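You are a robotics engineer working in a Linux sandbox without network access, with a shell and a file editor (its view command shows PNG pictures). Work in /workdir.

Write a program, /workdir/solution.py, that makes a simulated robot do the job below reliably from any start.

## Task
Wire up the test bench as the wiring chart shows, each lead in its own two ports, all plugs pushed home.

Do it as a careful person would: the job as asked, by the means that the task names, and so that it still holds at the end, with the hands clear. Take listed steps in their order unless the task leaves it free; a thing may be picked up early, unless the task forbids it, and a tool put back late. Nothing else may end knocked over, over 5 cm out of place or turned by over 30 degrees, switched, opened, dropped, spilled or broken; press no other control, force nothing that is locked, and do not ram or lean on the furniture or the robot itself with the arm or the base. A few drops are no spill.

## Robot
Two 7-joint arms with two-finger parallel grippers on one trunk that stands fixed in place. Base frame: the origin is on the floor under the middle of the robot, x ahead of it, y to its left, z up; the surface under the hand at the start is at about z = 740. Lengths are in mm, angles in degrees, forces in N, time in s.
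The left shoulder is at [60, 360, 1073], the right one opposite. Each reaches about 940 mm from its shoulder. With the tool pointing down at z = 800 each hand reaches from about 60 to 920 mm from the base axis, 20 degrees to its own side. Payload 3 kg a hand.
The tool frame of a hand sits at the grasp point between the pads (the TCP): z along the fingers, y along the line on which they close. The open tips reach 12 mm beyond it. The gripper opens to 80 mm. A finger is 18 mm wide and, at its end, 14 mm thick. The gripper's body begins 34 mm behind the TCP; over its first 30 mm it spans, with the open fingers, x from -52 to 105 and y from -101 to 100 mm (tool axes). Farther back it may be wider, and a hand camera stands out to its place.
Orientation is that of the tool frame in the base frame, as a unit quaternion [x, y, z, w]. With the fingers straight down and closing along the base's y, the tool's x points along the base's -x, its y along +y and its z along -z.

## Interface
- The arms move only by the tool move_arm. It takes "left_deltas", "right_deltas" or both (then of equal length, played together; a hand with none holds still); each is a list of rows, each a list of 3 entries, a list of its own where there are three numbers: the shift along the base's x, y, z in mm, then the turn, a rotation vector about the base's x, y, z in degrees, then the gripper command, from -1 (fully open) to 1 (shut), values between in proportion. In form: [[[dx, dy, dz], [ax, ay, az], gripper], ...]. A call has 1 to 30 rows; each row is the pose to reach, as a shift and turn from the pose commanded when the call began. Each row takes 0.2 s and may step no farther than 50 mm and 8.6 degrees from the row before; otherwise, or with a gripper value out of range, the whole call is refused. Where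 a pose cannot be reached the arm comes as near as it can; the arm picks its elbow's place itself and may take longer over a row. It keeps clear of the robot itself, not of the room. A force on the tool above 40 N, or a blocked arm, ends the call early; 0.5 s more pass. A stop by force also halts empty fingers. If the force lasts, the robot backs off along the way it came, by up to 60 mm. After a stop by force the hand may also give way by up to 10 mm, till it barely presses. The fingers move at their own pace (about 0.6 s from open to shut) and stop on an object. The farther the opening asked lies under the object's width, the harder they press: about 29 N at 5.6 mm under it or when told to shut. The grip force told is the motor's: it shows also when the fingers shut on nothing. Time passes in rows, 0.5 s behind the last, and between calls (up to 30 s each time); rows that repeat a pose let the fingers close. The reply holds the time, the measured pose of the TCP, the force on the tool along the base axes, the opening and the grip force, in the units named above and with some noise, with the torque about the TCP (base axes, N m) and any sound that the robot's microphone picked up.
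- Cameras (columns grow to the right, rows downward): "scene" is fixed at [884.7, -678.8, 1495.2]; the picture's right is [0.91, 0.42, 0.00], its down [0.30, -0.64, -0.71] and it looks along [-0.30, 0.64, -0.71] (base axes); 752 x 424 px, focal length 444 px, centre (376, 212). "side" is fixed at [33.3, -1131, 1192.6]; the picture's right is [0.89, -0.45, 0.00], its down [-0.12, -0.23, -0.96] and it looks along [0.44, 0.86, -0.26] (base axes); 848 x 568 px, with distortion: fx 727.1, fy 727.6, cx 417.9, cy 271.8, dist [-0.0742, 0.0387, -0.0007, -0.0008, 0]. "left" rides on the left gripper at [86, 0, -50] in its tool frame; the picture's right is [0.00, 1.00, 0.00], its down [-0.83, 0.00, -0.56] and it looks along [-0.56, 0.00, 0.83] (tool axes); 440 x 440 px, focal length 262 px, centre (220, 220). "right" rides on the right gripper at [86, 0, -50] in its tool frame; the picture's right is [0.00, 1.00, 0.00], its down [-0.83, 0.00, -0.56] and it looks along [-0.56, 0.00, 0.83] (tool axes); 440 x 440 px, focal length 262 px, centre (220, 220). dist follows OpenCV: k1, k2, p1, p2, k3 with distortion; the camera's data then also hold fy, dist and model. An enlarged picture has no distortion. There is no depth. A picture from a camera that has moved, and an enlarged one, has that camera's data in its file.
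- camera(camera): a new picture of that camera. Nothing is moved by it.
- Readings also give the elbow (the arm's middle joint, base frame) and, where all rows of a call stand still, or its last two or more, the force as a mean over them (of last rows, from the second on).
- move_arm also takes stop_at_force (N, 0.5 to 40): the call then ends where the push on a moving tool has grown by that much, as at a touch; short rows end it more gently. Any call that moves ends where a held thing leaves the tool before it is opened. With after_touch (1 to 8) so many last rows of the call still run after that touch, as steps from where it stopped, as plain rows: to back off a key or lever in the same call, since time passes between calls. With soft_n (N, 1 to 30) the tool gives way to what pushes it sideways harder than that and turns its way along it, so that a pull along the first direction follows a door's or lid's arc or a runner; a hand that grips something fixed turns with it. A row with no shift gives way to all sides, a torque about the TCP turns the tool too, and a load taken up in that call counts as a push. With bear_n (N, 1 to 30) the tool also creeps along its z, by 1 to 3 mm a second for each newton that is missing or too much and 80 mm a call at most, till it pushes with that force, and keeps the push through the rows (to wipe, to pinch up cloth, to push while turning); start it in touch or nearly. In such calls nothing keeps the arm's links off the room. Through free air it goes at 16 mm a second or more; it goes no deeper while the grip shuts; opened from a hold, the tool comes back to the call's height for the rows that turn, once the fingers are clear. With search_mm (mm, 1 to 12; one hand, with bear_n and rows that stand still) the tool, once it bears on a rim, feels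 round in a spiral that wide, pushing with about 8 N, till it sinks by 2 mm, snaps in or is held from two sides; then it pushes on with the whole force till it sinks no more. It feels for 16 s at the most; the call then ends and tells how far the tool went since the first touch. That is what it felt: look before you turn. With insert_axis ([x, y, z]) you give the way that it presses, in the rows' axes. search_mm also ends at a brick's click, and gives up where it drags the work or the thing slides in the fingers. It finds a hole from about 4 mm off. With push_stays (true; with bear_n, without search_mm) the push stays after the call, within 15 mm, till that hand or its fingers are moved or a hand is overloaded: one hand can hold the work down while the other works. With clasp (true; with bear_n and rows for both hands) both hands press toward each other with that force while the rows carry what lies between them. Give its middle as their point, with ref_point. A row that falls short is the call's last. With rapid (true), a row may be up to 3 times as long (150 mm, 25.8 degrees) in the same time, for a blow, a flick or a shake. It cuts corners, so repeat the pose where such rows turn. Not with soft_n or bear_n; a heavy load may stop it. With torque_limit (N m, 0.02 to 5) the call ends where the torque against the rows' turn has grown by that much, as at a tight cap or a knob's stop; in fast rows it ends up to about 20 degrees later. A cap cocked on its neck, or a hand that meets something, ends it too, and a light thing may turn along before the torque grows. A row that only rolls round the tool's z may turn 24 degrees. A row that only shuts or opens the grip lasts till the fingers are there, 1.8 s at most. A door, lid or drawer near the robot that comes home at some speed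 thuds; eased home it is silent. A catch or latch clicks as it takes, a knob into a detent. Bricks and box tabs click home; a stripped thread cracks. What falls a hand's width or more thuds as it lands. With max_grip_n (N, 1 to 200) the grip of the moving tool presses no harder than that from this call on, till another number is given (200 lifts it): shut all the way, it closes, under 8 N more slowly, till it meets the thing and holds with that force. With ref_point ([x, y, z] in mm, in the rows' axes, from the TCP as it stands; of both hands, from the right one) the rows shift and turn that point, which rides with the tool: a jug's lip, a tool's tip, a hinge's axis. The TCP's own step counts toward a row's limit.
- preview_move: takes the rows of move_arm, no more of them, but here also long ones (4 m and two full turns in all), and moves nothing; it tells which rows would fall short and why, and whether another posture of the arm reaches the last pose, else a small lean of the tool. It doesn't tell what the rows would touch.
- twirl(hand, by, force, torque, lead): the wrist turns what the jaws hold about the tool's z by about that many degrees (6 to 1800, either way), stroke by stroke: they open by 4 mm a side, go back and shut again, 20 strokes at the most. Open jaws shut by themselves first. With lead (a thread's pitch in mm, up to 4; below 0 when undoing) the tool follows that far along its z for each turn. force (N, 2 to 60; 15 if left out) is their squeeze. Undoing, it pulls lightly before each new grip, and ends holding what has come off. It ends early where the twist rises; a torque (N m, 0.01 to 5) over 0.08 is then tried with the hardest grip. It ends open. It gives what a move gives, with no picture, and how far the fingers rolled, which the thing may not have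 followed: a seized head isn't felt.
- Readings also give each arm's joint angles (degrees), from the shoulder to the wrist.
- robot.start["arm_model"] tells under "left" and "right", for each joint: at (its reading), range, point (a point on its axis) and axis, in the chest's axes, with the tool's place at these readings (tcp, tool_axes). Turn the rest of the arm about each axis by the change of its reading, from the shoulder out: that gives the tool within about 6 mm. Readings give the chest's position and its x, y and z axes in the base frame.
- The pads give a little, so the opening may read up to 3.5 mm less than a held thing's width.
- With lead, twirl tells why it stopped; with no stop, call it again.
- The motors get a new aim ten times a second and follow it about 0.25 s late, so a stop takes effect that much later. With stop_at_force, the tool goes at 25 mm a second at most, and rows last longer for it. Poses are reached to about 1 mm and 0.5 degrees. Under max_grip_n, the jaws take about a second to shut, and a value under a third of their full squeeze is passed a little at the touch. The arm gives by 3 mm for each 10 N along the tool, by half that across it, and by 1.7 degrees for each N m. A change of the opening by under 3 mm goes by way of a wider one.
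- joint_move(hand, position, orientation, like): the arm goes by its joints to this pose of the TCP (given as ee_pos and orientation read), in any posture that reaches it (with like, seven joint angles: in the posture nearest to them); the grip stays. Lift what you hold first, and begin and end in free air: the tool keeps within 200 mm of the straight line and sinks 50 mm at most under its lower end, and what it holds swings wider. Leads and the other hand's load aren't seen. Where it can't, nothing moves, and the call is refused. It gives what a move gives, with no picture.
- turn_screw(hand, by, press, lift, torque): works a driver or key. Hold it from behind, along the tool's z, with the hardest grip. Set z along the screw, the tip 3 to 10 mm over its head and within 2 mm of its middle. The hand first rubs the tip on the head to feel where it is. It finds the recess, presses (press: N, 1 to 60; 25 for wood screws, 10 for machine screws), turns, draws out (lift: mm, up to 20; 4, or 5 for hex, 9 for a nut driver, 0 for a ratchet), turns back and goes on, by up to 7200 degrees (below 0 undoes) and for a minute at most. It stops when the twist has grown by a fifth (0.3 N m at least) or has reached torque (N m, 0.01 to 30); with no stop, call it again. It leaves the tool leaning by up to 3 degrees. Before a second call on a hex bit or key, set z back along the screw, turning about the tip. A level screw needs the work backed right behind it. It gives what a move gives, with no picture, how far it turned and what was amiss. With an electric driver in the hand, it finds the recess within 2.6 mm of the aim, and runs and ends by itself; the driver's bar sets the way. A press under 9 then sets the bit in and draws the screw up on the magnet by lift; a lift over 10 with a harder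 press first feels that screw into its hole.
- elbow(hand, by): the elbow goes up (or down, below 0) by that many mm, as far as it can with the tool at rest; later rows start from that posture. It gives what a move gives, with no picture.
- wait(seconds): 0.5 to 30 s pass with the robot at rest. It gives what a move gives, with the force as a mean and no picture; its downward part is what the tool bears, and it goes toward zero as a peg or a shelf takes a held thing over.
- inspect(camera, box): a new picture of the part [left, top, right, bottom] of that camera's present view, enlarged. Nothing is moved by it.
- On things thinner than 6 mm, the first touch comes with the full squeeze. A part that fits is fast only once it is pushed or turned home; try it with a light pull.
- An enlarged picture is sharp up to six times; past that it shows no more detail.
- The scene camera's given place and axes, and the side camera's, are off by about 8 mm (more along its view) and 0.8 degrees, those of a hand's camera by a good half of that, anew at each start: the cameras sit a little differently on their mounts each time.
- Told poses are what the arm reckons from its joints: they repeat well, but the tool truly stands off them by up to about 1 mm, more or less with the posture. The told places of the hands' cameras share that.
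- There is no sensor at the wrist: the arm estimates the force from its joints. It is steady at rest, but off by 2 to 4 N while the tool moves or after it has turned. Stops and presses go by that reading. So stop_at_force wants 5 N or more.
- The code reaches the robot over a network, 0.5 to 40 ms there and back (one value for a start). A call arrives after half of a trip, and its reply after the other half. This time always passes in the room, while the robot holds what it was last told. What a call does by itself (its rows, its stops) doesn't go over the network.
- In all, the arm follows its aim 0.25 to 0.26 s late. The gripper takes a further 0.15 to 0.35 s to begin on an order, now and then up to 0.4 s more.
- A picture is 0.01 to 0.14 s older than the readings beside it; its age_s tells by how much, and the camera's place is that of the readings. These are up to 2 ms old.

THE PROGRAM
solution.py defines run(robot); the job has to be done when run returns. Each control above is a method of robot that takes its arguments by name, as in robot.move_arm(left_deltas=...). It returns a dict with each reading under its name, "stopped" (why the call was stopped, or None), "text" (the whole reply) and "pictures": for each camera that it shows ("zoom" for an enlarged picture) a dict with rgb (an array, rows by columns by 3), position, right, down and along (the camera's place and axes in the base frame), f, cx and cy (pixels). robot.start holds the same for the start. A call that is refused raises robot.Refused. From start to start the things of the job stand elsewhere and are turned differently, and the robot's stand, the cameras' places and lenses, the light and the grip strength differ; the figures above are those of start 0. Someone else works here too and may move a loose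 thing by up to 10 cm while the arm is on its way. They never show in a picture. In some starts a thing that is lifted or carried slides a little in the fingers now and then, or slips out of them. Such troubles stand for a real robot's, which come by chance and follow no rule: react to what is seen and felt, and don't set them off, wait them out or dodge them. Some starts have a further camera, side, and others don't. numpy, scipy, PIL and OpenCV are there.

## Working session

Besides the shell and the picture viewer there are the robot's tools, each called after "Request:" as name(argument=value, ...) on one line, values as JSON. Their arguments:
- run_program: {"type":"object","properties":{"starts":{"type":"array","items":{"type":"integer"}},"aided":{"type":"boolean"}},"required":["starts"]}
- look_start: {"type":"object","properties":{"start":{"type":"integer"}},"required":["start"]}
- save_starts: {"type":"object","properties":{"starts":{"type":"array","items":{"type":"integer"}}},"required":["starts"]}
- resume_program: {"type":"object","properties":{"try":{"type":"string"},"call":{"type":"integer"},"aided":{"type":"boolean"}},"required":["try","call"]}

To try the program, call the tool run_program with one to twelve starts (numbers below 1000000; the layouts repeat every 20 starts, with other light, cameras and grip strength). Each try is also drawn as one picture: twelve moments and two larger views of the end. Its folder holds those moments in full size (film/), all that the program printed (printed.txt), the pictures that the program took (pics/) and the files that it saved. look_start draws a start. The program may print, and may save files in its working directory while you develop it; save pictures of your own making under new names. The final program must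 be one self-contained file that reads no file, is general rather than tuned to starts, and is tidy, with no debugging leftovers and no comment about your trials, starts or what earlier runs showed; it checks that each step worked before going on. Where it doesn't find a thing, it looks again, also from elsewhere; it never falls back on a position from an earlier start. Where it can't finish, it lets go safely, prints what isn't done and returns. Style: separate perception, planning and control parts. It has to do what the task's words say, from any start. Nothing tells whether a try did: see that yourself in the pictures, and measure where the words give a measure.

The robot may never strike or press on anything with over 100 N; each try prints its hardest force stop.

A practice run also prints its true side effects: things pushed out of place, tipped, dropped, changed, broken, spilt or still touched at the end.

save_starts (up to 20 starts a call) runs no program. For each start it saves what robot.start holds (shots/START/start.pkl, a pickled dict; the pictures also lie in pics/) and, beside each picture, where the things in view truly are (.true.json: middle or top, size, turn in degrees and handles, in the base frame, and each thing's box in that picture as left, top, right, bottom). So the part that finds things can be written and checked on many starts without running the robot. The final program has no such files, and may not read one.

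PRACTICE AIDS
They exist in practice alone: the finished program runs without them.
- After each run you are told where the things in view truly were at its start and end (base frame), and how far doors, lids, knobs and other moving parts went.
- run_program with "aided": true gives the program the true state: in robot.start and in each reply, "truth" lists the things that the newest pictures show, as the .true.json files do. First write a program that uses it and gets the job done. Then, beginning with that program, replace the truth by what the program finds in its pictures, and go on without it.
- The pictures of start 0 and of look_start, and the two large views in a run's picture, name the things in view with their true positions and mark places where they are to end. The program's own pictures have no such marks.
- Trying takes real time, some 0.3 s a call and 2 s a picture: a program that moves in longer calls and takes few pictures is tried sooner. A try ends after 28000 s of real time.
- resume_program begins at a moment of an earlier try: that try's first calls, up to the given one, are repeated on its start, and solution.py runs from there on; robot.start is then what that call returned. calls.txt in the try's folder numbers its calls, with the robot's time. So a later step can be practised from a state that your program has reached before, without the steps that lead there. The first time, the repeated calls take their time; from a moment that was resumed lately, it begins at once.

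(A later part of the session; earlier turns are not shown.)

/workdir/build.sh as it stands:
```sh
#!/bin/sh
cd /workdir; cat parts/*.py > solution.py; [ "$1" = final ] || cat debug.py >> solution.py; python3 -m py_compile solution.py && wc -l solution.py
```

View /workdir/v/e1.png

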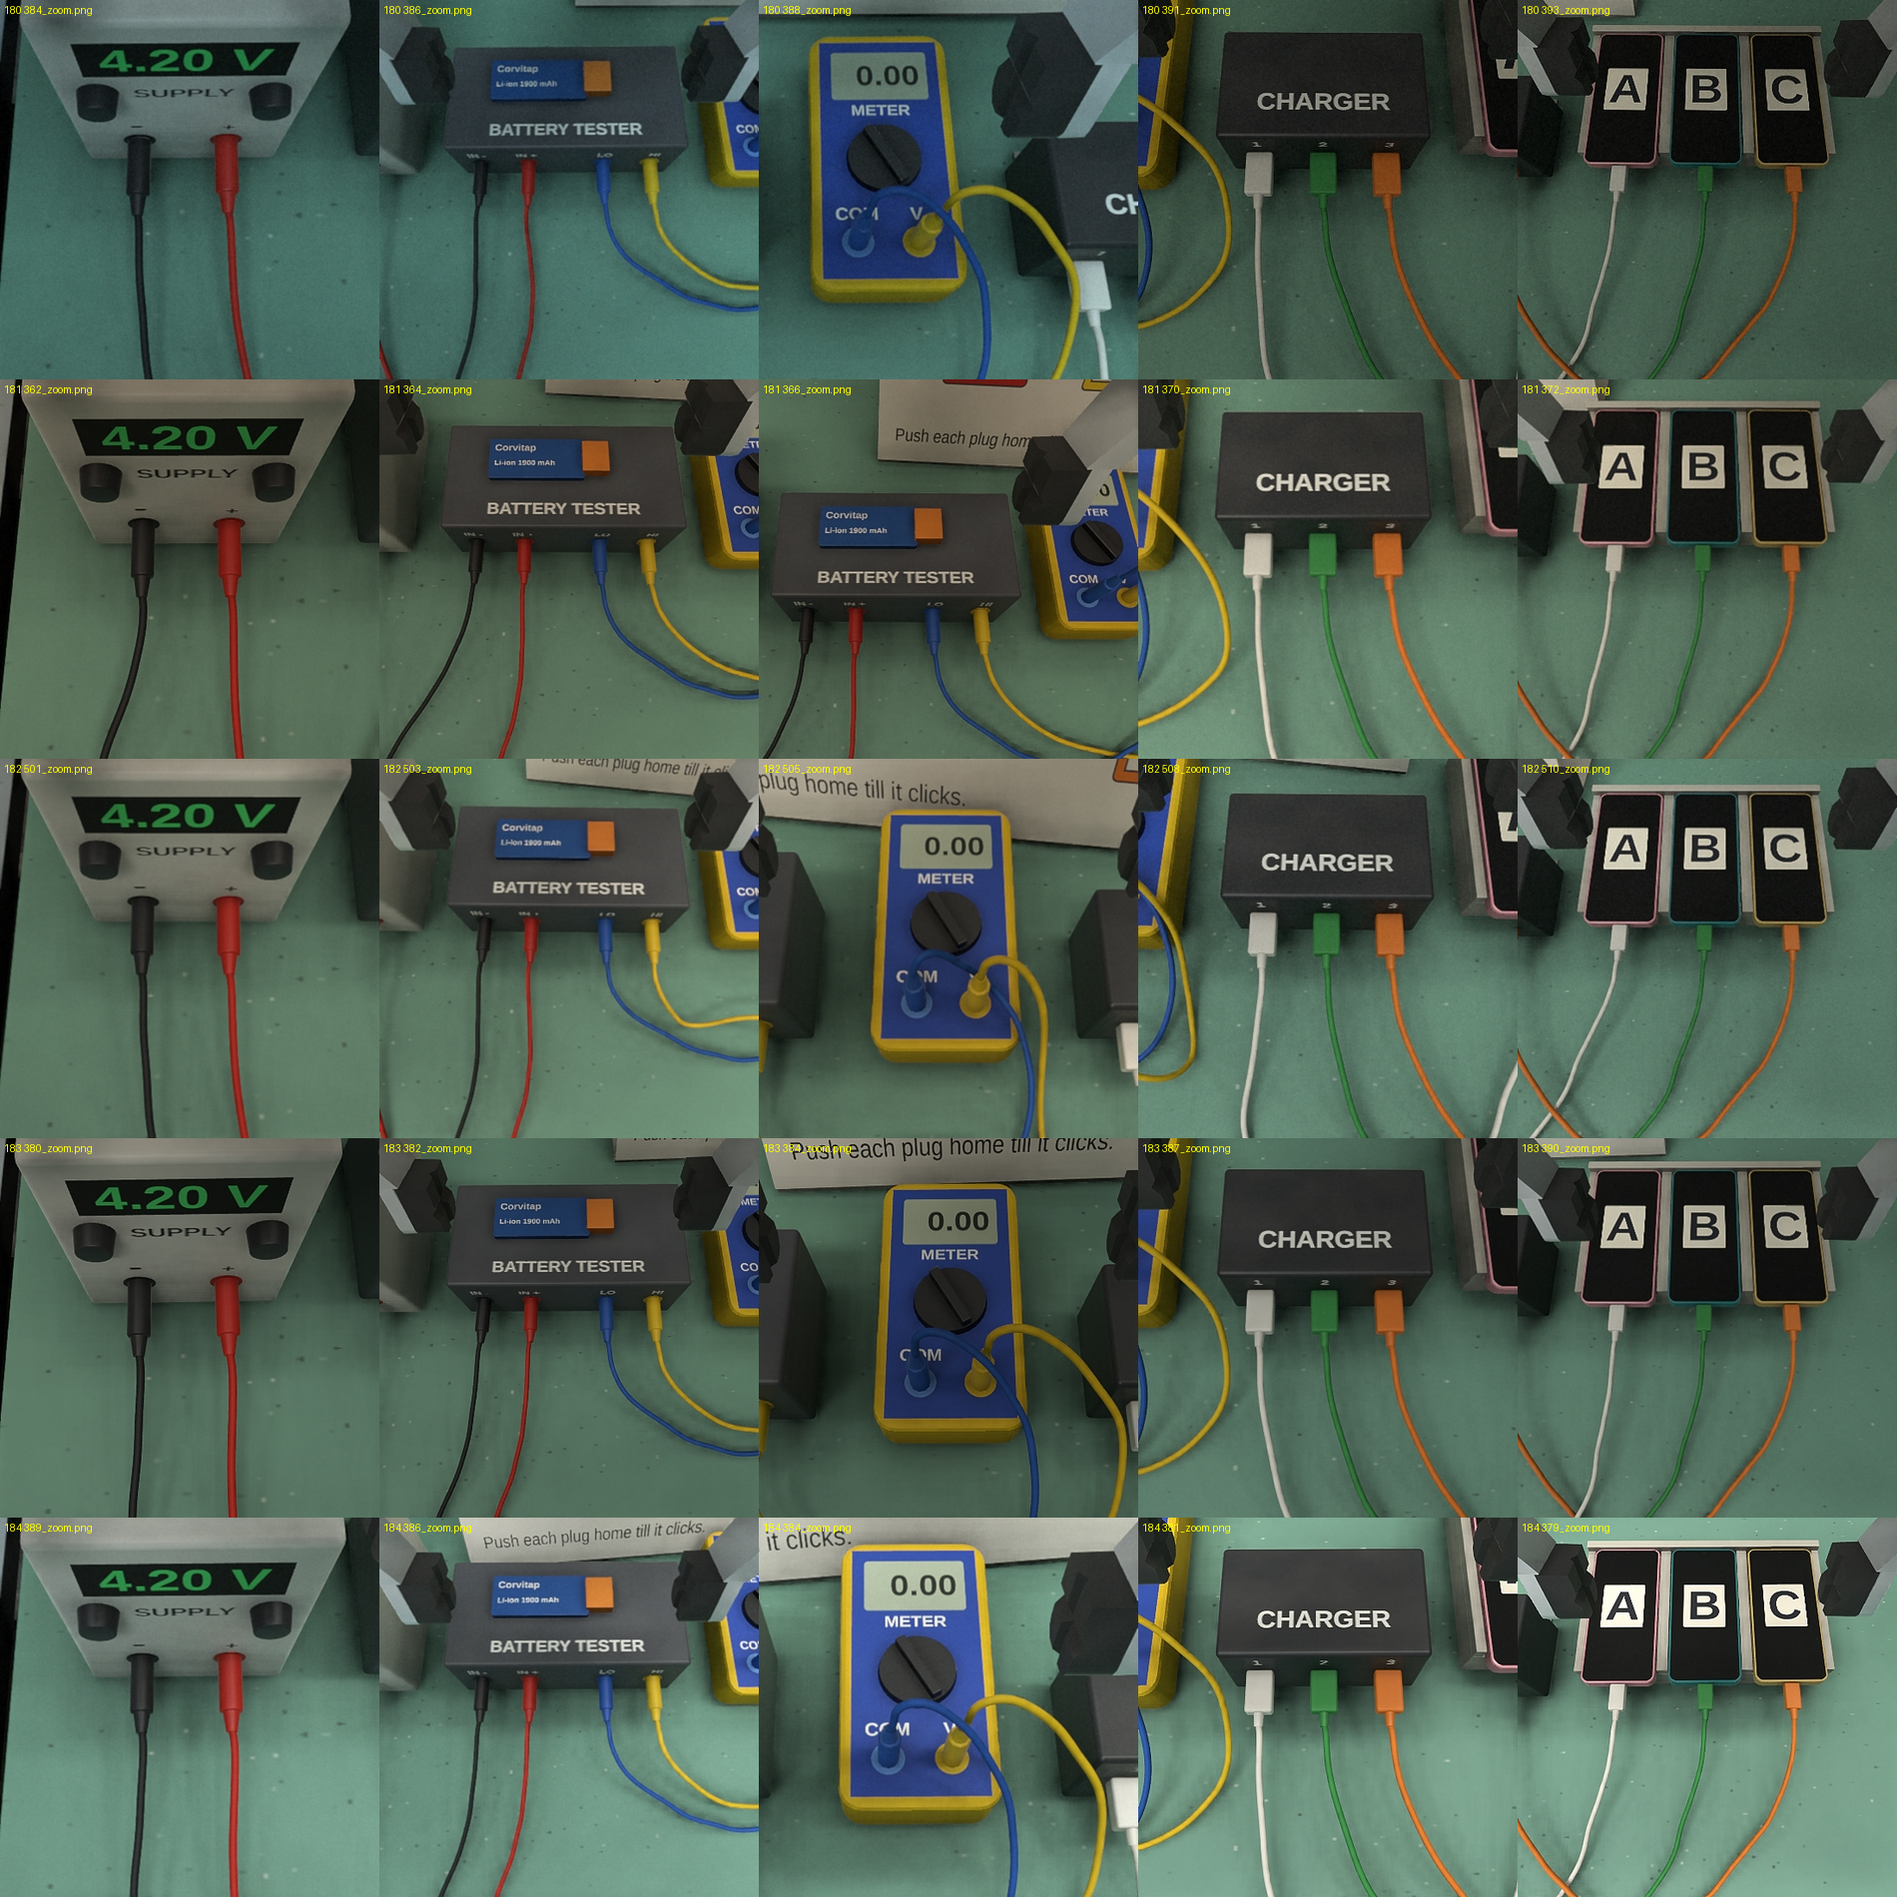

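View /workdir/v/e2.png

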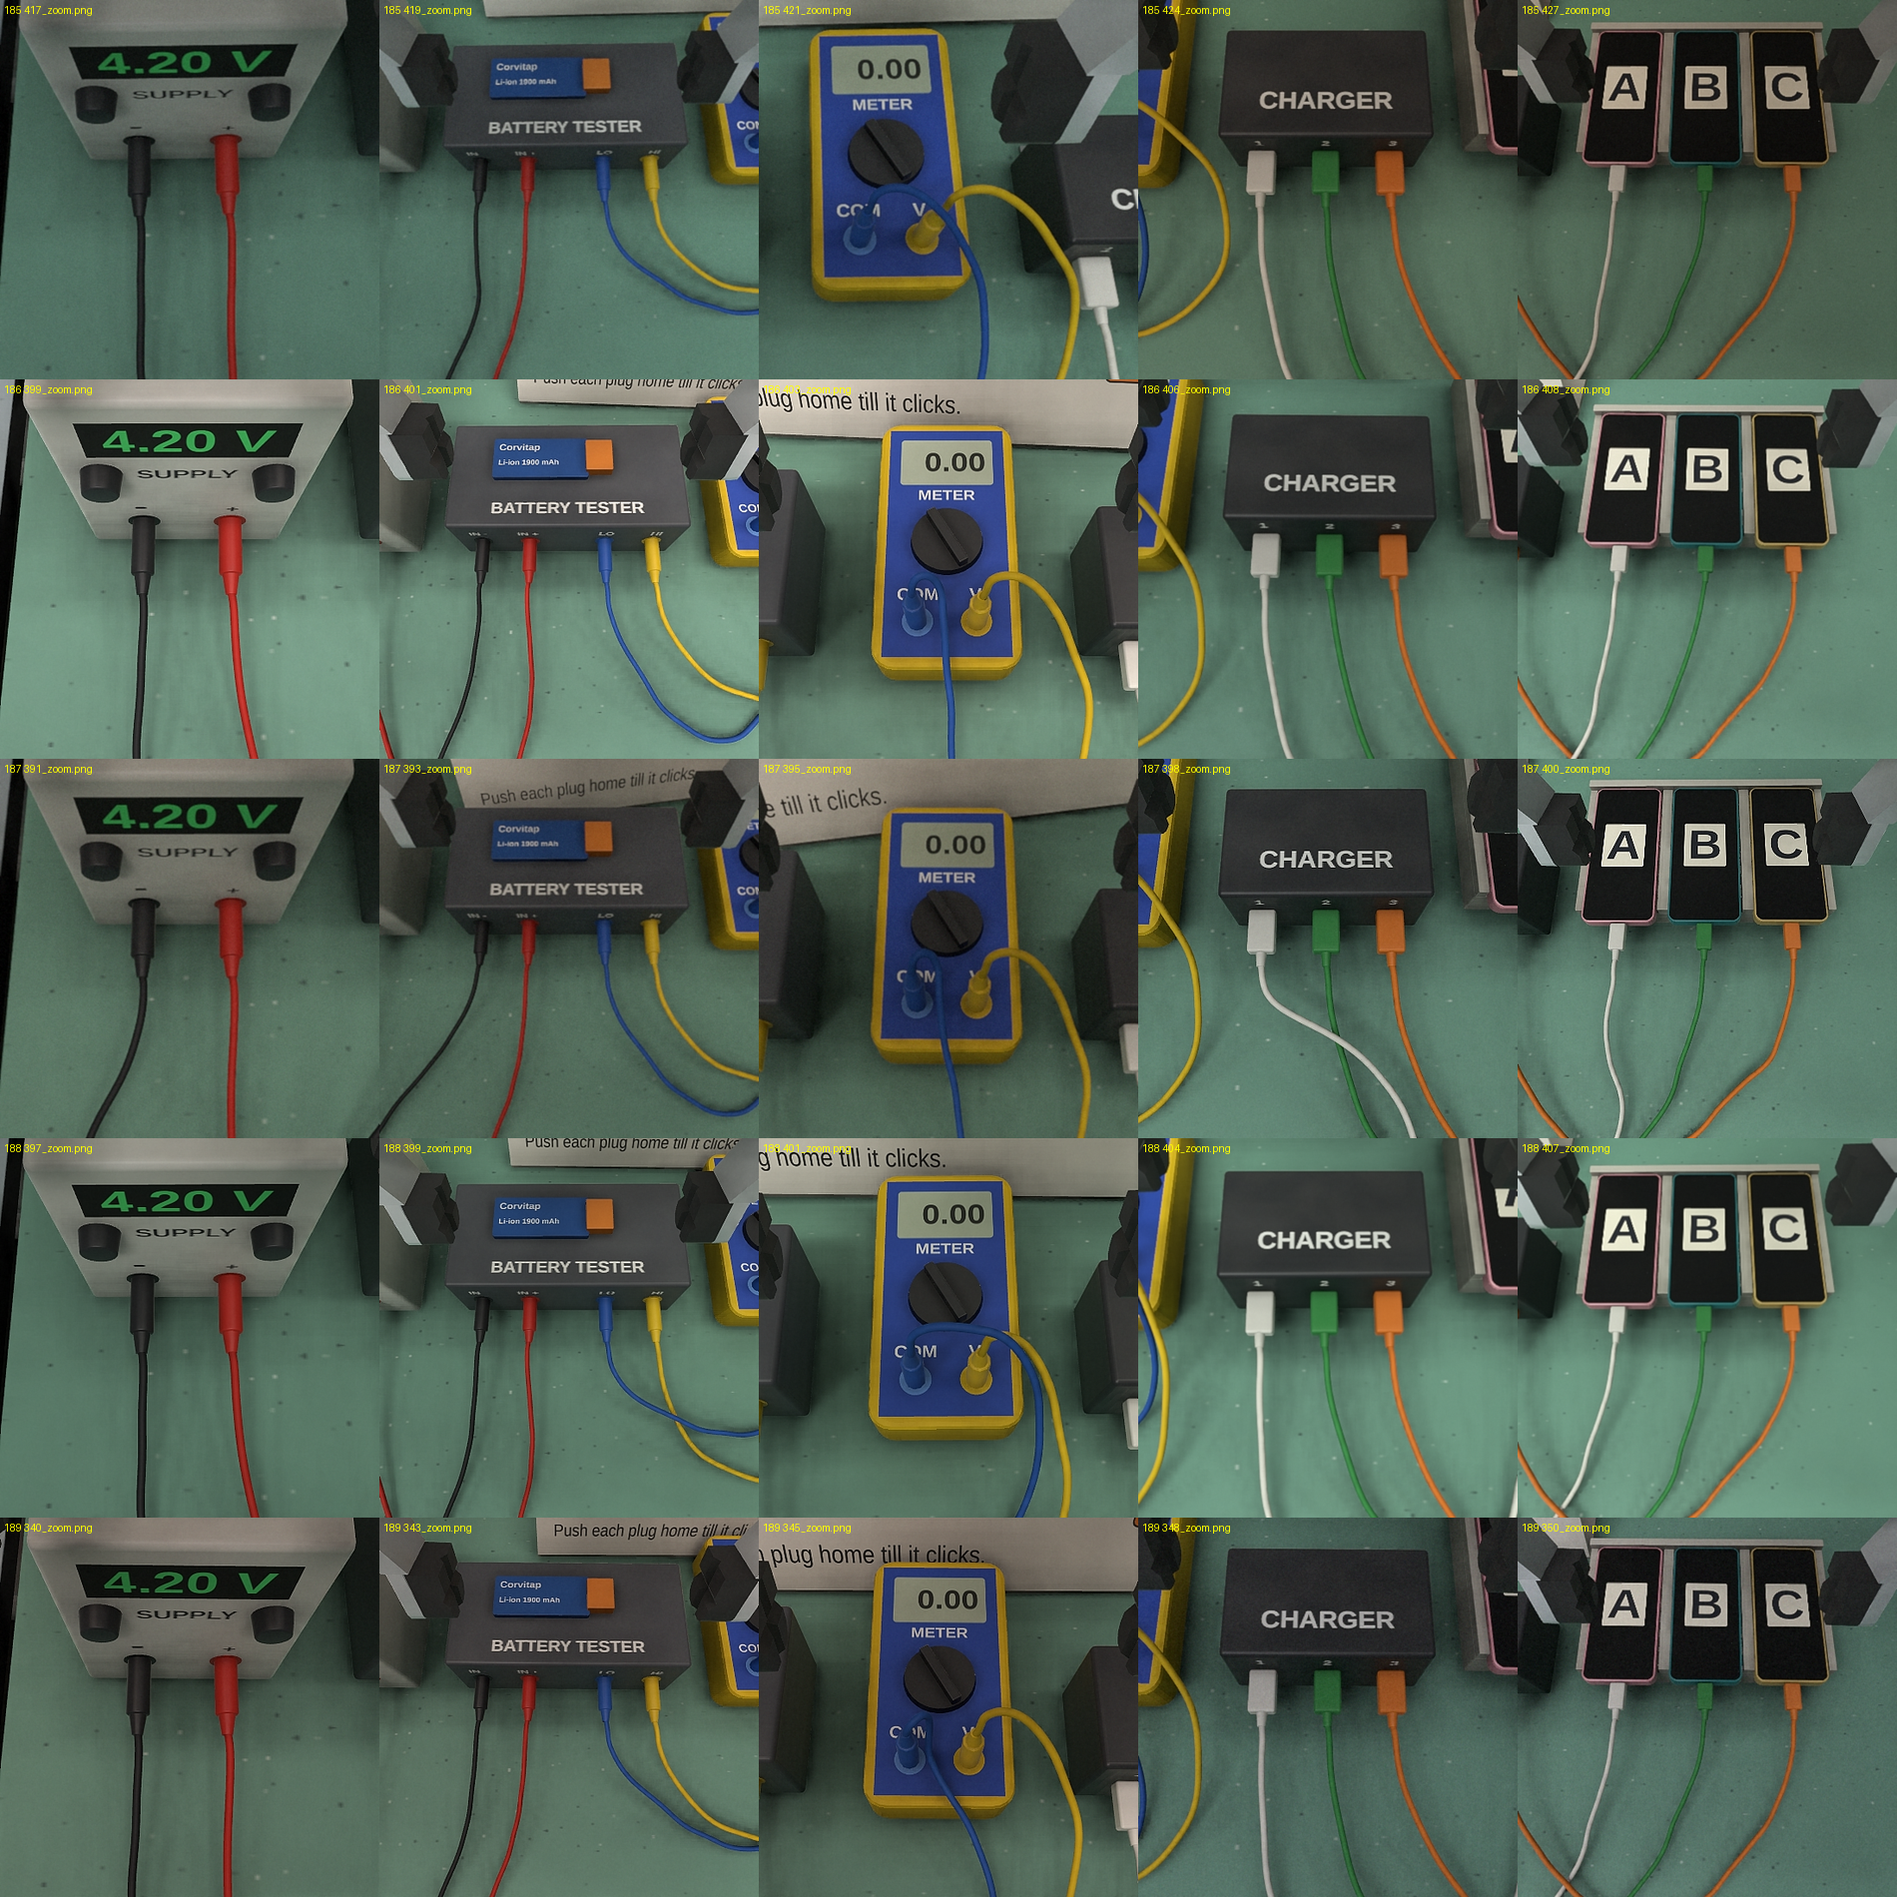

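```bash
cd /workdir && for f in 180/pics/386 180/pics/388 181/pics/364 181/pics/366 185/pics/421 184/pics/384 183/pics/384 182/pics/505; do echo -n "$f "; cat runs/026_start${f}_zoom.json | tr -d '\n '; echo; done; tail -14 runs/026_start181/calls.txt; cat lg.py; ./build.sh
```

```text
180/pics/386 {"position":[631.3,120.9,989.2],"right":[0.0001,1.0,0.0036],"down":[0.9603,-0.001,0.2789],"along":[0.2789,0.0034,-0.9603],"f":332.1,"cx":225.7,"cy":223.2,"age_s":0.082}
180/pics/388 {"position":[640.5,-5.0,1003.6],"right":[-0.0005,1.0,0.0037],"down":[0.9598,-0.0005,0.2809],"along":[0.2809,0.0037,-0.9598],"f":541.1,"cx":390.4,"cy":119.8,"age_s":0.107}
181/pics/364 {"position":[681.5,81.9,1003.5],"right":[0.0009,1.0,-0.0025],"down":[0.9578,-0.0002,0.2874],"along":[0.2874,-0.0026,-0.9578],"f":348.2,"cx":247.3,"cy":227.3,"age_s":0.026}
181/pics/366 {"position":[680.4,79.9,1003.5],"right":[0.0011,1.0,-0.0034],"down":[0.9582,-0.0001,0.2861],"along":[0.2861,-0.0035,-0.9582],"f":355.7,"cx":298.8,"cy":144.0,"age_s":0.051}
185/pics/421 {"position":[638.4,-6.9,1003.3],"right":[0.0007,1.0,0.0018],"down":[0.9597,-0.0011,0.2813],"along":[0.2812,0.0016,-0.9596],"f":567.7,"cx":385.8,"cy":127.9,"age_s":0.047}
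184/pics/384 {"position":[676.7,75.7,1006.0],"right":[-0.003,1.0,-0.0011],"down":[0.9569,0.0031,0.2904],"along":[0.2904,-0.0002,-0.9569],"f":616.3,"cx":303.5,"cy":98.8,"age_s":0.026}
183/pics/384 {"position":[641.6,99.9,989.2],"right":[-0.004,1.0,0.0027],"down":[0.9601,0.0031,0.2794],"along":[0.2793,0.0036,-0.9601],"f":519.1,"cx":218.0,"cy":105.0,"age_s":0.09}
182/pics/505 {"position":[542.4,-49.7,989.5],"right":[-0.0006,1.0,0.0],"down":[0.9608,0.0006,0.2775],"along":[0.2775,0.0003,-0.9608],"f":484.2,"cx":221.8,"cy":107.2,"age_s":0.042}
315 540.7 s joint_move
316 542.9 s move_arm
317 542.9 s inspect
318 546.7 s move_arm
319 546.7 s inspect
320 551.5 s move_arm
321 551.5 s inspect
322 556.3 s move_arm
323 560.1 s move_arm
324 560.1 s inspect
325 564.9 s move_arm
326 564.9 s inspect
327 570.8 s move_arm
328 571.9 s move_arm
import re,sys
# one line per step
run=sys.argv[1];lo=int(sys.argv[2]) if len(sys.argv)>2 else 0;hi=int(sys.argv[3]) if len(sys.argv)>3 else 9999
out=[];cur=None
for l in open(f'/workdir/runs/{run}/log.txt'):
    m=re.match(r'\[(\d+) t(\d+)\]\s+(.*)',l)
    if not m: continue
    n=int(m[1]);t=re.sub(r'\s+',' ',m[3]).replace('[ ','[').replace(' ]',']');t=re.sub(r'(\d)\.\d*(?=[ \]])',r'\1',t) if not t.startswith(('close_on','press_home','measure','STEP','close_look')) else t
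    def xy(s): return ','.join(str(round(float(v))) for v in s.split())
    if t.startswith('STEP'):
        k=re.match(r'STEP (.*) (plain|leaning) (\w+)/(\w) \[(.*?)\] (-?\d+) s([\d.]+) try (\d+) (awk)?(PRE)?',t)
        cur=[n,f"{n} {k[1].split()[-1]} {k[3][:3]}{k[4]} {xy(k[5])} #{k[8]}{' awk' if k[9] else ''}{' PRE' if k[10] else ''}"];out.append(cur);continue
    if cur is None: continue
    if t.startswith('close_look'):
        k=re.match(r'close_look (\w+)/(\w) \[(.*?)\] (-?\d+) s([\d.]+)',t);z=re.search(r'true \[(.*?)\] yaw(-?\d+) tilt(\d+)',t)
        cur[1]+=f" |"+(f"{k[4]}° s{k[5][1:]}" if k else 'NONE')+(f" z{z[1].split(',')[2].strip()[:3]}" if z and z[1].split(',')[2].strip()[:3]>'747' else '')
    elif t.startswith('close_on'):
        k=re.match(r'close_on (\w+) (\S+) (\w+) tilt(\d+) lead([\d.]+) floor(-?[\d.]+) gap([\d.]+) skew(-?\d+) at \[(.*?)\] shut(\S+)',t)
        cur[1]+=f" |{'OK' if k[1]=='True' else 'no'} {'cable@'+xy(k[9]) if k[2]=='cable' else k[3][0]+k[4]+' l'+k[5]} f{k[6]} w{k[10]}"
    elif t.startswith('press_home'):
        k=re.match(r'press_home .* (True|False) off (\[.*\]) w(\S+)',t);cur[1]+=' |IN' if k[1]=='True' else f' |FAIL {k[2]} w{k[3]}'
    elif t.startswith('lay_down'): cur[1]+=' |laid '+xy(t[10:-1]).rsplit(',',1)[0]
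    elif t.startswith('measure'):
        bad=[f'{a}:{b}' for a,b in re.findall(r"\('(.*?)', (\S+?)\)",t) if b=='None' or float(b)>2];cur[1]+=f' |m{n}'+(' '+' '.join(bad) if bad else '')
    elif t.startswith('~'):
        if 'snap' in t: continue
        if 'heard' in t: cur[1]+=f" |{n} "+re.search(r'heard: [^|]*',t)[0].upper()
        elif 'out of reach' in t: cur[1]+=f' |{n} short'+('' if 'stretched' in t else ' '+t[t.find('(row'):][8:40])
        elif 'went' in t: cur[1]+=f" |{n} went"+re.search(r'\[.*?\]',t)[0]
        elif 'preview' in t: cur[1]+=' |unreachable'
        elif 'passed its limit' in t: cur[1]+=f' |{n} FORCE'+re.search(r'at (\d+)',t)[1]
        elif 'force on the tool changed' in t: cur[1]+=' |touch'
        else: cur[1]+=f' |{n} '+t[11:70]
    elif t.startswith(('RESULT','search','REFUSED')): cur[1]+=f' |{n} '+t[:60]
good=0
for n,t in out:
    if not lo<=n<=hi: continue
    if re.fullmatch(r'[^|]*#\d+ \|[^|]*\|OK [^|]*\|IN',re.sub(r' \|\d+ short(?= \||$)','',t)) and len(sys.argv)<5: print(t.split()[0]+':'+t.split()[1],end=' ');good=1
    else: print(('\n' if good else '')+t);good=0
print()
1941 solution.py
```

Request:
run_program(starts=[186,181])

```text
start 186: the program ran to its end; ended at 781 s after 450 calls; force stops 0; side effects: none; picture: runs/027_start186/film.png
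truly, at the start (base frame, mm): black lead middle [467.0, 342.0, 743.0]; black plug middle [587.0, 361.0, 745.0], turned -93.0 degrees; black plug middle [584.0, 309.0, 745.0], turned -93.0 degrees; red lead middle [525.0, 238.0, 743.0]; red plug middle [643.0, 264.0, 745.0], turned -90.0 degrees; red plug middle [643.0, 212.0, 745.0], turned -90.0 degrees; blue lead middle [490.0, 74.0, 743.0]; blue plug middle [603.0, 102.0, 745.0], turned -80.0 degrees; blue plug middle [612.0, 51.0, 745.0], turned -80.0 degrees; yellow lead middle [411.0, 1.0, 743.0]; yellow plug middle [530.0, 23.0, 745.0], turned -92.0 degrees; yellow plug middle [529.0, -28.0, 745.0], turned -92.0 degrees; white lead middle [381.0, -113.0, 742.0]; white plug middle [499.0, -101.0, 744.0], turned -97.0 degrees; white plug middle [493.0, -153.0, 743.0], turned -97.0 degrees; green lead middle [546.0, -225.0, 742.0]
truly, at the end (base frame, mm): black lead middle [541.0, 309.0, 755.0]; black plug middle [658.0, 370.0, 770.0], turned -90.0 degrees; black plug middle [658.0, 238.0, 770.0], turned -90.0 degrees; red lead middle [541.0, 261.0, 754.0]; red plug middle [658.0, 330.0, 770.0], turned -90.0 degrees; red plug middle [658.0, 200.0, 770.0], turned -90.0 degrees; blue lead middle [589.0, 49.0, 765.0]; blue plug middle [658.0, 140.0, 770.0], turned -90.0 degrees; blue plug middle [679.0, 16.0, 783.0], turned 85.0 degrees; yellow lead middle [601.0, -3.0, 771.0]; yellow plug middle [657.0, 102.0, 770.0], turned -90.0 degrees; yellow plug middle [679.0, -16.0, 783.0], turned 90.0 degrees; white lead middle [545.0, -183.0, 754.0]; white plug middle [655.0, -102.0, 770.0], turned -90.0 degrees; white plug middle [657.0, -270.0, 769.0], turned -90.0 degrees; green lead middle [548.0, -240.0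, 755.0]
RESULT filled 14 attempts 27 real1625

start 181: the program ran to its end; ended at 567 s after 325 calls; force stops 0; side effects: none; picture: runs/027_start181/film.png
truly, at the start (base frame, mm): black lead middle [587.0, 185.0, 743.0]; black plug middle [688.0, 236.0, 745.0], turned -62.0 degrees; black plug middle [712.0, 190.0, 745.0], turned -62.0 degrees; red lead middle [522.0, 107.0, 743.0]; red plug middle [641.0, 129.0, 745.0], turned -92.0 degrees; red plug middle [640.0, 77.0, 745.0], turned -92.0 degrees; blue lead middle [577.0, -42.0, 743.0]; blue plug middle [689.0, 4.0, 745.0], turned -80.0 degrees; blue plug middle [698.0, -47.0, 745.0], turned -80.0 degrees; yellow lead middle [582.0, -174.0, 746.0]; yellow plug middle [682.0, -106.0, 745.0], turned -67.0 degrees; yellow plug middle [702.0, -154.0, 745.0], turned -67.0 degrees; white lead middle [502.0, -253.0, 743.0]; white plug middle [612.0, -214.0, 744.0], turned -86.0 degrees; white plug middle [620.0, -264.0, 744.0], turned -82.0 degrees; green lead middle [618.0, -243.0, 742.0]
truly, at the end (base frame, mm): black lead middle [646.0, 228.0, 754.0]; black plug middle [758.0, 270.0, 770.0], turned -90.0 degrees; black plug middle [757.0, 138.0, 770.0], turned -91.0 degrees; red lead middle [641.0, 164.0, 755.0]; red plug middle [758.0, 230.0, 770.0], turned -90.0 degrees; red plug middle [757.0, 100.0, 770.0], turned -90.0 degrees; blue lead middle [705.0, -73.0, 772.0]; blue plug middle [758.0, 40.0, 770.0], turned -90.0 degrees; blue plug middle [779.0, -84.0, 783.0], turned 87.0 degrees; yellow lead middle [709.0, -115.0, 773.0]; yellow plug middle [757.0, 2.0, 770.0], turned -90.0 degrees; yellow plug middle [779.0, -116.0, 783.0], turned 94.0 degrees; white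 lead middle [646.0, -299.0, 755.0]; white plug middle [755.0, -202.0, 770.0], turned -90.0 degrees; white plug middle [757.0, -369.0, 769.0], turned -90.0 degrees; green lead middle [648.0, -338.0, 753.0]
RESULT filled 14 attempts 18 real1213
```

```bash
cd /workdir && cp /tmp/final_candidate.py solution.py && python3 lg.py 027_start186; echo; python3 lg.py 027_start181; echo; tail -22 runs/027_start181/log.txt | cut -c1-330; cat debug.py
```

```text
41 IN- blaa 582,309 #0 PRE |-4° s.90 |OK p0 l13 f1.3 w9.6 |laid 569,240
54:IN+ 
69 HI yela 528,23 #0 PRE |0° s.91 |OK p0 l13 f4.1 w9.6 |laid 599,13
82:LO 97:- 114:+ 131:IN- 146:HI 
163 V yela 537,-34 #0 PRE |-36° s.86 |OK p0 l13 f1.4 w9.6 |laid 538,15
177:1 
193 2 grea 658,-263 #0 PRE |-34° s.70 |no p20 l28 f0.5 w17.4
203 2 grea 658,-263 #1 PRE |-34° s.70 |OK cable@575,-214 f-0.2 w1.9 |laid 509,-202
219 A whic 496,-154 #0 PRE |-13° s.77 |OK cable@443,-141 f0.5 w2.2 |laid 447,-132
232 A whic 498,-150 #1 PRE |-26° s.75 |OK p0 l28 f1.1 w3.3 |laid 506,-141
245:3 260:C 
275 2 grea 655,-288 #2 |-49° s.58 |no p20 l28 f6.4 w0.0
288:B 
303 2 grea 655,-288 #3 |-49° s.58 |OK cable@583,-214 f0.2 w1.9 |312 HEARD: POP |laid 458,-267 |m320 phone B:2.5 phone C:7.0 |OK p0 l13.5 f0.9 w11.5 |m330 charger 3:None |m335 |m337
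337 3 oraa 551,-193 #2 PRE |64° s.87 |OK p0 l13 f0.6 w15.2 |laid 598,-202
351:2 366:3 381:A 396:COM 
417 V yela 543,12 #1 |-21° s.83 |OK l45 l22.0 f0.7 w9.6 |IN |m439 |m441 |m443 |m446 |m448 |448 RESULT filled 14 attempts 27 real1625


41:IN+ 56:LO 71:HI 86:- 103:+ 120:IN- 137:B 
155 1 whia 622,-262 #0 |17° s.77 |OK cable@562,-284 f0.2 w1.1 |touch |laid 576,-296
170:A 
185 1 whia 625,-256 #1 PRE |30° s.88 |OK p0 l13 f4.6 w14.7 |laid 558,-247
198:2 213:3 228:C 243:1 
258 COM blua 696,-48 #0 PRE |260 short |7° s.85 |OK p0 l13 f0.8 w9.7 |laid 617,-47
272:V 
292 COM blua 627,-61 #1 |-36° s.87 |OK l45 l19.0 f1.5 w9.5 |IN |m314 |315 short |m316 |317 short |m318 |m321 |m323 |323 RESULT filled 14 attempts 18 real1213


[264 t440] close_on True banana plain tilt0 lead13 floor0.8 gap6 skew0 at [695.6 -47.8] shut9.7
[270 t448] lay_down [617.9 -47.9 850.6]
[272 t450] STEP meter V leaning yellow/a [ 702.3 -156. ] -36 s0.81 try 0  j [27. 56. 12. 46.  1. 94. 35.] loose 2 / 2 real988 cpu37
[276 t460] close_look yellow/a [ 703.3 -156.5] -34 s0.86 
[280 t466] close_on True banana leaning tilt45 lead19.0 floor1.3 gap6 skew0 at [ 698.3 -153.1] shut9.5
[285 t482]   ~ move_arm the left went: [-0.4, -0.2, -6.1] | heard: snap | (left hand): sank; 
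[285 t482] press_home meter V True off [-0.7  0.6 -0.2] w9.5
[290 t494] unroll [43.9, 41.5, -5.3, 90.7, -65.7, 26.8, -83.5]
[292 t495] STEP meter COM leaning blue/a [627.4 -61.4] -34 s0.86 try 1  j [ 49.  24.  -0. 108. -62.  35. -82.] loose 1 / 1 real1079 cpu38
[294 t498] close_look blue/a [627.4 -61.9] -36 s0.87 
[298 t504] close_on True banana leaning tilt45 lead19.0 floor1.5 gap6 skew0 at [622.6 -58.3] shut9.5
[303 t520]   ~ move_arm the left went: [-0.2, -0.2, -6.1] | heard: snap | (left hand): sank; 
[303 t520] press_home meter COM True off [-0.9  0.2 -0.1] w9.5
[308 t532] unroll [48.1, 38.9, -13.9, 96.7, -66.5, 20.3, -81.0]
[314 t541] measure [('supply -', -1.0), ('supply +', -0.5)]
[315 t545]   ~ move_arm left hand out of reach, approached as far as the arm can: row 6 (row 6: the arm is stretched; short by 13.0 mm and 0.0 degrees)
[316 t545] measure [('tester IN-', -1.0), ('tester IN+', -0.5), ('tester LO', 0.0), ('tester HI', -0.5)]
[317 t548]   ~ move_arm left hand out of reach, approached as far as the arm can: row 2 (row 2: the arm is stretched; short by 34.0 mm and 0.0 degrees)
[318 t548] measure [('meter COM', 0.0), ('meter V', 0.0)]
[321 t556] measure [('charger 1', -0.0), ('charger 2', -0.0), ('charger 3', 1.0)]
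[323 t561] measure [('phone A', -0.5), ('phone B', 1.0), ('phone C', 1.5)]
[323 t561] RESULT filled 14 attempts 18 real1213


# ==== development hooks ====
import pickle as _pk, time as _tm, traceback as _tb
np.set_printoptions(suppress=True, precision=1, linewidth=200)
_S = dict(n=0, t=0, truth=None, views=[], t0=_tm.time())
_log = open('log.txt', 'w')
def _p(*a):
    print(f"[{_S['n']} t{_S['t']:.0f}]", *a, flush=True, file=_log)
    if a[0].startswith('RESULT'): print(*a)
class _Spy:
    def __init__(s, r): s.r = r; s.start = r.start; s.Refused = r.Refused
    def __getattr__(s, k):
        def f(**kw):
            _S['n'] += 1
            if _tm.time() - _S['t0'] > 2600: _p('RESULT timeout'); raise TimeoutError
            try: o = getattr(s.r, k)(**kw)
            except s.r.Refused as e: _p('REFUSED', k, e); raise
            _S['t'] = o.get('time_s', _S['t']); _S['truth'] = o.get('truth') or _S['truth']; _S['joints'] = o.get('left_joint angles', _S.get('joints'))
            ex = [l[:150] for l in (o.get('text') or '').split('\n') if l and not l.startswith(('left_', 'right_', 'chest', 'time_s', 'left joints', 'right joints', 'stops so far')) and 'every row is in' not in l]
            if k in ('camera', 'inspect'): ex = [l for l in ex if 'heard' in l]
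            if ex: _p('  ~', k, ' | '.join(ex).replace('the commanded pose is now the measured one', '').replace('stopped in row 3 ', '').replace('it sank and bears again, or is held from two sides', 'sank').replace('tool went since the first touch', 'went'))
            return o
        return f
def _wrap(cls, name, show):
    old = getattr(cls, name)
    def f(s, *a, **k):
        r = old(s, *a, **k); m = show(s, r, *a)
        if m: _p(name, m)
        return r
    setattr(cls, name, f)
def _pl(p): return p and f"{p.colour}/{p.kind[-1]} {p.centre[:2]} {p.yaw:.0f} s{p.score:.2f}"
def _tr(colour, at):
    T = [t for t in _S['truth'] or [] if t['name'] == colour + ' plug']
    if not T: return ''
    t = min(T, key=lambda t: np.linalg.norm(at - t['centre'])); return f"true {t['centre']} yaw{wrap(t['yaw']+90):.0f} tilt{t['tilt']}"
def _view(s, v, pic):
    _S['views'].append((_S['n'], s.side, v, _S['truth']))
_wrap(Hand, 'view_of', _view)
_wrap(Hand, 'calibrate', lambda s, r: f"{s.side} {r} {s.mount}")
_wrap(Job, 'locate_device', lambda s, r, d, row: f"{d.name} {r.origin[:2]}")
_wrap(Job, 'read_wiring', lambda s, r, row: f"{row.origin} {row.yaw} {r[1]}")
_wrap(Job, 'close_look', lambda s, r, p: f"{r and _pl(r[0])} {_tr(p.colour, p.centre)}")
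_wrap(Job, 'close_on', lambda s, r, p, g, *a: f"{r} {g.kind} {g.posture} tilt{g.tilt} lead{g.lead} floor{g.floor:.1f} gap{g.gap} skew{g.skew:.0f} at {p[0][:2]} shut{_S.get('shut')}")
_wrap(Hand, 'grip', lambda s, r, o, *a: _S.update(shut=s.width if o == 0 else _S.get('shut')))
_wrap(Job, 'press_home', lambda s, r, p, g: f"{p.name} {r} off {(s.hand.tcp-g.port_pose(p)[0])@p.axes} w{s.hand.width}")
_wrap(Job, 'lay_down', lambda s, r, *a: f"{s.hand.tcp}")
_wrap(Job, 'measure', lambda s, r, ps: f"{[(p.name, o if o is None else round(float(o), 1)) for p, o in zip(ps, r)]}")
_wrap(Job, 'unroll', lambda s, r, *a: f"{_S.get('joints')}")
_wrap(Job, 'search', lambda s, r, *a: f"{len(s.bench.loose)} {' '.join(p.colour[:3]+p.kind[-1]+'%d'%(p.score*100) for p in s.bench.loose)}")
_do = Job.work_on
def _do2(s, plug, port, coming=None):
    _p('STEP', port.name, port.posture, _pl(plug), 'try', port.attempts, 'awk' * port.awkward + 'PRE' * bool(coming), 'j', s.hand.joints.round(), 'loose', len(s.bench.loose), '/', len(s.bench.open_ports()), f"real{_tm.time()-_S['t0']:.0f} cpu{_tm.process_time():.0f}")
    _S.setdefault('benches', []).append((_S['n'], _pk.dumps(_plain(s.bench)))); return _do(s, plug, port, coming)
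Job.work_on = _do2
def _plain(o):
    if isinstance(o, (list, tuple)): return type(o)(_plain(x) for x in o)
    if isinstance(o, dict): return {k: _plain(v) for k, v in o.items()}
    if hasattr(o, '__dict__'): return dict(_cls=type(o).__name__, **_plain({k: (v and v.name if k == 'waits_for' else v) for k, v in o.__dict__.items()}))
    return o
_fin = Job.finish
def _fin2(s):
    if s.bench is not None:
        _S.setdefault('benches', []).append((_S['n'], _pk.dumps(_plain(s.bench))))
        _p('RESULT filled', sum(p.filled for p in s.bench.ports), 'attempts', sum(p.attempts for p in s.bench.ports), f"real{_tm.time()-_S['t0']:.0f}")
    _fin(s)
Job.finish = _fin2
_run = run
def run(robot):
    try: _run(_Spy(robot))
    except TimeoutError: pass
    except Exception: _tb.print_exc(file=__import__('sys').stdout)
    _pk.dump((_plain(_S['views']), _S.get('benches')), open('dbg.pkl', 'wb'))
_wrap(Hand, 'send', lambda s, r, *a: _S.get('verbose') and f"{s.tcp} w{s.width} {s.stopped}")
```

```bash
cd /workdir && cat > pattern.py <<'EOF'
import sys
L=[l.split() for l in open(f'runs/{sys.argv[1]}/calls.txt')]
t0=0;line=''
for l in L:
    n,t,k=int(l[0]),float(l[1]),l[3]
    d=t-t0;t0=t
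    if k=='inspect': print(line);line=f'{n}@{t:.0f} I '
    else: line+={'move_arm':f'{d:.1f}','camera':'C','preview_move':'P','joint_move':f'J'}.get(k,k)+' '
print(line)
EOF
python3 pattern.py 026_start186 | tail -n +10; echo; python3 pattern.py 026_start182 | tail -n +10
```

```text
30@46 I 2.2 
32@48 I 2.4 C 2.5 C 4.1 4.1 C 2.6 C 2.2 J 3.1 
45@72 I P 1.7 1.9 1.1 1.1 2.1 1.5 10.5 1.5 1.1 1.1 3.4 C 3.2 J 1.9 
62@110 I 4.1 1.7 1.1 1.3 1.8 1.7 1.1 1.1 1.1 2.3 C 3.1 J 2.1 
77@135 I P 1.7 1.9 0.9 1.1 2.5 1.5 7.6 1.3 1.1 1.1 2.1 C 2.7 J 1.9 
94@167 I 3.5 1.9 1.1 1.3 2.0 1.7 1.1 1.1 1.1 1.7 C 3.1 
107@187 I P 2.5 1.9 1.3 1.1 1.9 1.5 5.0 1.1 1.1 0.9 2.1 C 3.2 
122@212 I 3.2 1.9 1.1 1.4 3.1 2.0 1.1 1.1 1.1 1.7 C 3.0 
135@232 I P 2.4 1.9 1.1 1.1 2.3 1.5 4.5 1.1 1.1 1.3 2.1 C 3.2 
150@257 I P 2.2 2.0 0.7 0.9 1.1 2.7 1.5 4.7 1.2 1.1 0.9 2.1 C 5.6 3.3 
167@288 I 4.6 1.9 0.7 1.1 1.4 2.1 1.7 1.1 1.1 1.1 2.5 C 3.2 
181@310 I 3.3 1.7 1.1 1.3 2.3 1.8 1.0 1.2 1.1 1.9 C 2.5 
194@330 I 2.8 1.7 1.3 1.3 1.9 1.8 1.1 1.1 1.1 2.1 C 2.8 
207@349 I P 2.5 1.7 1.1 1.1 3.3 1.5 3.8 1.1 1.1 1.0 2.1 C 2.3 
222@372 I P 2.7 1.9 0.9 1.1 2.9 1.5 4.1 1.1 1.1 0.9 2.1 C 2.6 
237@396 I P 2.9 1.9 1.1 1.1 3.3 1.5 3.9 1.1 1.1 0.9 1.9 C 2.3 
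252@420 I P 2.7 2.0 1.0 1.2 2.9 1.5 4.0 1.1 1.2 0.9 1.9 C 3.0 
267@444 I P 2.1 1.9 0.7 1.1 1.1 3.7 1.5 3.8 1.1 1.1 1.1 2.1 C 2.5 
283@469 I P 3.1 1.9 1.1 1.1 3.3 1.6 3.6 1.3 1.1 1.1 1.8 C 4.0 3.9 
299@499 I 2.5 J P 3.5 1.9 1.1 1.2 2.2 1.5 4.6 1.1 1.1 1.1 2.2 C 3.0 
316@529 I P 1.7 1.7 1.1 1.1 6.2 3.3 1.5 4.8 1.3 1.2 0.8 6.2 1.7 1.7 C 2.1 
334@566 I P 2.3 1.7 1.1 1.1 5.7 4.1 1.6 3.9 1.3 1.1 0.9 6.1 1.7 1.7 C 2.7 J 2.1 
354@609 I 3.2 
356@612 I 3.9 
358@616 I 4.5 3.6 
361@624 I 4.1 
363@628 I 5.5 1.2 

30@45 I 3.1 
32@48 I 2.6 C 2.5 C 3.7 4.2 C 2.9 C 3.0 J 2.3 
45@73 I 2.3 C 3.1 J 2.4 
51@84 I 2.8 1.7 1.1 1.2 1.1 1.2 1.7 C 3.1 J 2.3 
63@103 I 2.3 C 3.1 J 2.3 
69@114 I 2.7 1.7 1.0 1.1 1.2 1.1 1.4 1.9 C 3.9 3.2 
81@134 I P 2.8 1.9 1.2 1.1 2.8 1.5 3.4 1.2 1.1 1.0 1.9 C 3.8 
96@158 I 3.5 2.0 1.1 1.4 2.0 1.7 1.2 1.1 1.1 2.7 C 3.5 
109@179 I P 2.9 1.9 1.2 1.1 2.9 1.6 3.4 1.2 1.1 1.0 1.7 C 3.9 3.6 
125@207 I 3.5 2.0 1.1 1.3 2.2 2.0 1.6 1.2 1.1 2.6 C 3.1 J 1.9 
140@234 I P 2.0 1.9 1.2 1.1 2.6 1.5 4.5 1.1 1.2 1.1 2.3 C 2.9 J 2.2 
157@263 I P 2.6 1.9 1.1 1.2 2.1 1.6 5.0 1.2 1.1 0.9 2.4 C 3.7 
172@289 I 3.3 1.8 1.3 1.4 1.8 1.7 1.1 1.2 1.1 1.9 C 5.9 3.9 
186@316 I P 2.2 1.7 1.2 1.1 4.4 1.5 7.6 1.1 1.2 1.1 2.4 C 3.8 4.0 
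202@350 I P 2.1 1.9 1.2 1.2 2.1 1.5 4.8 1.1 1.1 1.2 1.9 C 4.6 4.1 
218@379 I P 2.2 1.9 1.0 1.1 2.9 1.6 3.5 1.1 1.2 0.9 2.2 C 4.1 4.9 
234@408 I 2.1 
236@410 I 2.5 1.9 1.0 1.3 4.0 1.9 1.0 1.1 1.1 3.8 C 2.7 
249@433 I P 3.8 1.7 1.1 1.2 4.0 1.5 4.6 1.2 1.1 1.1 2.0 C 3.0 J 2.2 
266@466 I 2.3 C 2.8 
270@471 I P 1.9 2.0 1.1 1.1 2.6 1.5 9.6 1.2 1.1 1.1 2.4 C 2.3 J 3.1 2.3 
288@508 I P 2.1 1.7 1.2 1.1 3.0 1.5 3.7 1.1 1.2 0.9 2.1 C 2.5 
303@531 I P 3.3 1.8 1.3 1.2 3.7 1.5 4.0 1.4 1.1 1.0 1.9 C 2.9 4.4 
319@561 I 2.9 J P 4.6 1.9 1.1 1.2 6.4 3.6 1.5 4.3 1.4 1.1 1.0 6.1 1.7 1.8 C 2.6 J 3.4 
341@615 I 4.5 1.8 1.1 1.3 3.6 1.8 0.9 1.1 1.2 3.7 C 1.9 
354@638 I 4.0 1.7 1.0 1.3 2.8 1.7 1.2 1.1 1.3 3.9 C 2.3 
367@660 I 3.5 J 6.5 1.7 1.2 1.3 2.3 1.8 1.4 1.2 1.1 3.9 C 3.0 J 2.6 
384@698 I P 2.1 1.8 1.1 1.2 2.6 1.5 4.6 1.1 1.2 1.1 2.4 C 2.4 J 2.8 
401@728 I 4.4 1.9 1.2 1.3 2.6 1.7 1.1 1.2 1.3 3.9 C 2.1 
414@751 I 4.5 1.8 0.9 1.3 3.6 1.8 1.4 1.2 1.1 2.0 C 2.7 J 2.9 
429@780 I P 2.3 2.0 1.1 1.1 6.0 4.4 1.6 3.7 1.2 1.1 0.9 6.2 1.7 1.8 C 2.9 J 1.9 
449@823 I 4.4 
451@828 I 5.8 
453@834 I 4.5 4.1 
456@842 I 5.2 
458@848 I 6.3 1.1 
```

```bash
cd /workdir && cat > /tmp/probe.py <<'EOF'
def run(robot):
    for line in robot.start["text"].splitlines():
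        if not line.startswith(("chest", "left_elbow", "right_elbow", "left_joint", "right_joint", "left_ft", "right_ft")):
            print(line[:260])
EOF
cp /tmp/probe.py solution.py
```

```text
(no output)
```

Request:
resume_program(try="026_start186", call=154)

```text
start 186: the program ran to its end; ended at 263 s after 0 calls; force stops 1, the hardest at 40 N; side effects: none; picture: runs/028_start186/film.png
truly, at the start (base frame, mm): black lead middle [467.0, 342.0, 743.0]; black plug middle [587.0, 361.0, 745.0], turned -93.0 degrees; black plug middle [584.0, 309.0, 745.0], turned -93.0 degrees; red lead middle [525.0, 238.0, 743.0]; red plug middle [643.0, 264.0, 745.0], turned -90.0 degrees; red plug middle [643.0, 212.0, 745.0], turned -90.0 degrees; blue lead middle [490.0, 74.0, 743.0]; blue plug middle [603.0, 102.0, 745.0], turned -80.0 degrees; blue plug middle [612.0, 51.0, 745.0], turned -80.0 degrees; yellow lead middle [411.0, 1.0, 743.0]; yellow plug middle [530.0, 23.0, 745.0], turned -92.0 degrees; yellow plug middle [529.0, -28.0, 745.0], turned -92.0 degrees; white lead middle [381.0, -113.0, 742.0]; white plug middle [499.0, -101.0, 744.0], turned -97.0 degrees; white plug middle [493.0, -153.0, 743.0], turned -97.0 degrees; green lead middle [546.0, -225.0, 742.0]
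truly, at the end (base frame, mm): black lead middle [542.0, 307.0, 753.0]; black plug middle [657.0, 370.0, 770.0], turned -90.0 degrees; black plug middle [657.0, 238.0, 770.0], turned -90.0 degrees; red lead middle [514.0, 242.0, 749.0]; red plug middle [601.0, 300.0, 746.0], turned -87.0 degrees; red plug middle [658.0, 200.0, 770.0], turned -90.0 degrees; blue lead middle [521.0, 107.0, 748.0]; blue plug middle [657.0, 140.0, 770.0], turned -90.0 degrees; blue plug middle [612.0, 50.0, 746.0], turned -77.0 degrees; yellow lead middle [452.0, 7.0, 743.0]; yellow plug middle [600.0, 14.0, 746.0], turned -91.0 degrees; yellow plug middle [531.0, -30.0, 746.0], turned -84.0 degrees; white lead middle [381.0, -113.0, 742.0]; white plug middle [499.0, -101.0, 744.0], turned -97.0 degrees; white plug middle [493.0, -153.0, 743.0], turned -97.0 degrees; green lead middle [546.0, -225.0, 742.0]
time_s: 262.8
left_ee_pos: [596.0, 13.5, 754.5]
left_orientation: [0.0, 0.996, 0.0, 0.089]
left_wrist_force: [1.5, -1.0, 0.8]
left_width: 23.3
left_finger_force: 0.1
right_ee_pos: [420.1, -589.9, 1040.3]
right_orientation: [-0.002, 1.0, -0.004, 0.002]
right_wrist_force: [0.0, 1.5, -0.7]
right_width: 79.9
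right_finger_force: 0.0
left joints allow a turn about the tool's z of: [280.0, -120.0]
stops so far: 1, the hardest at 40 N
```

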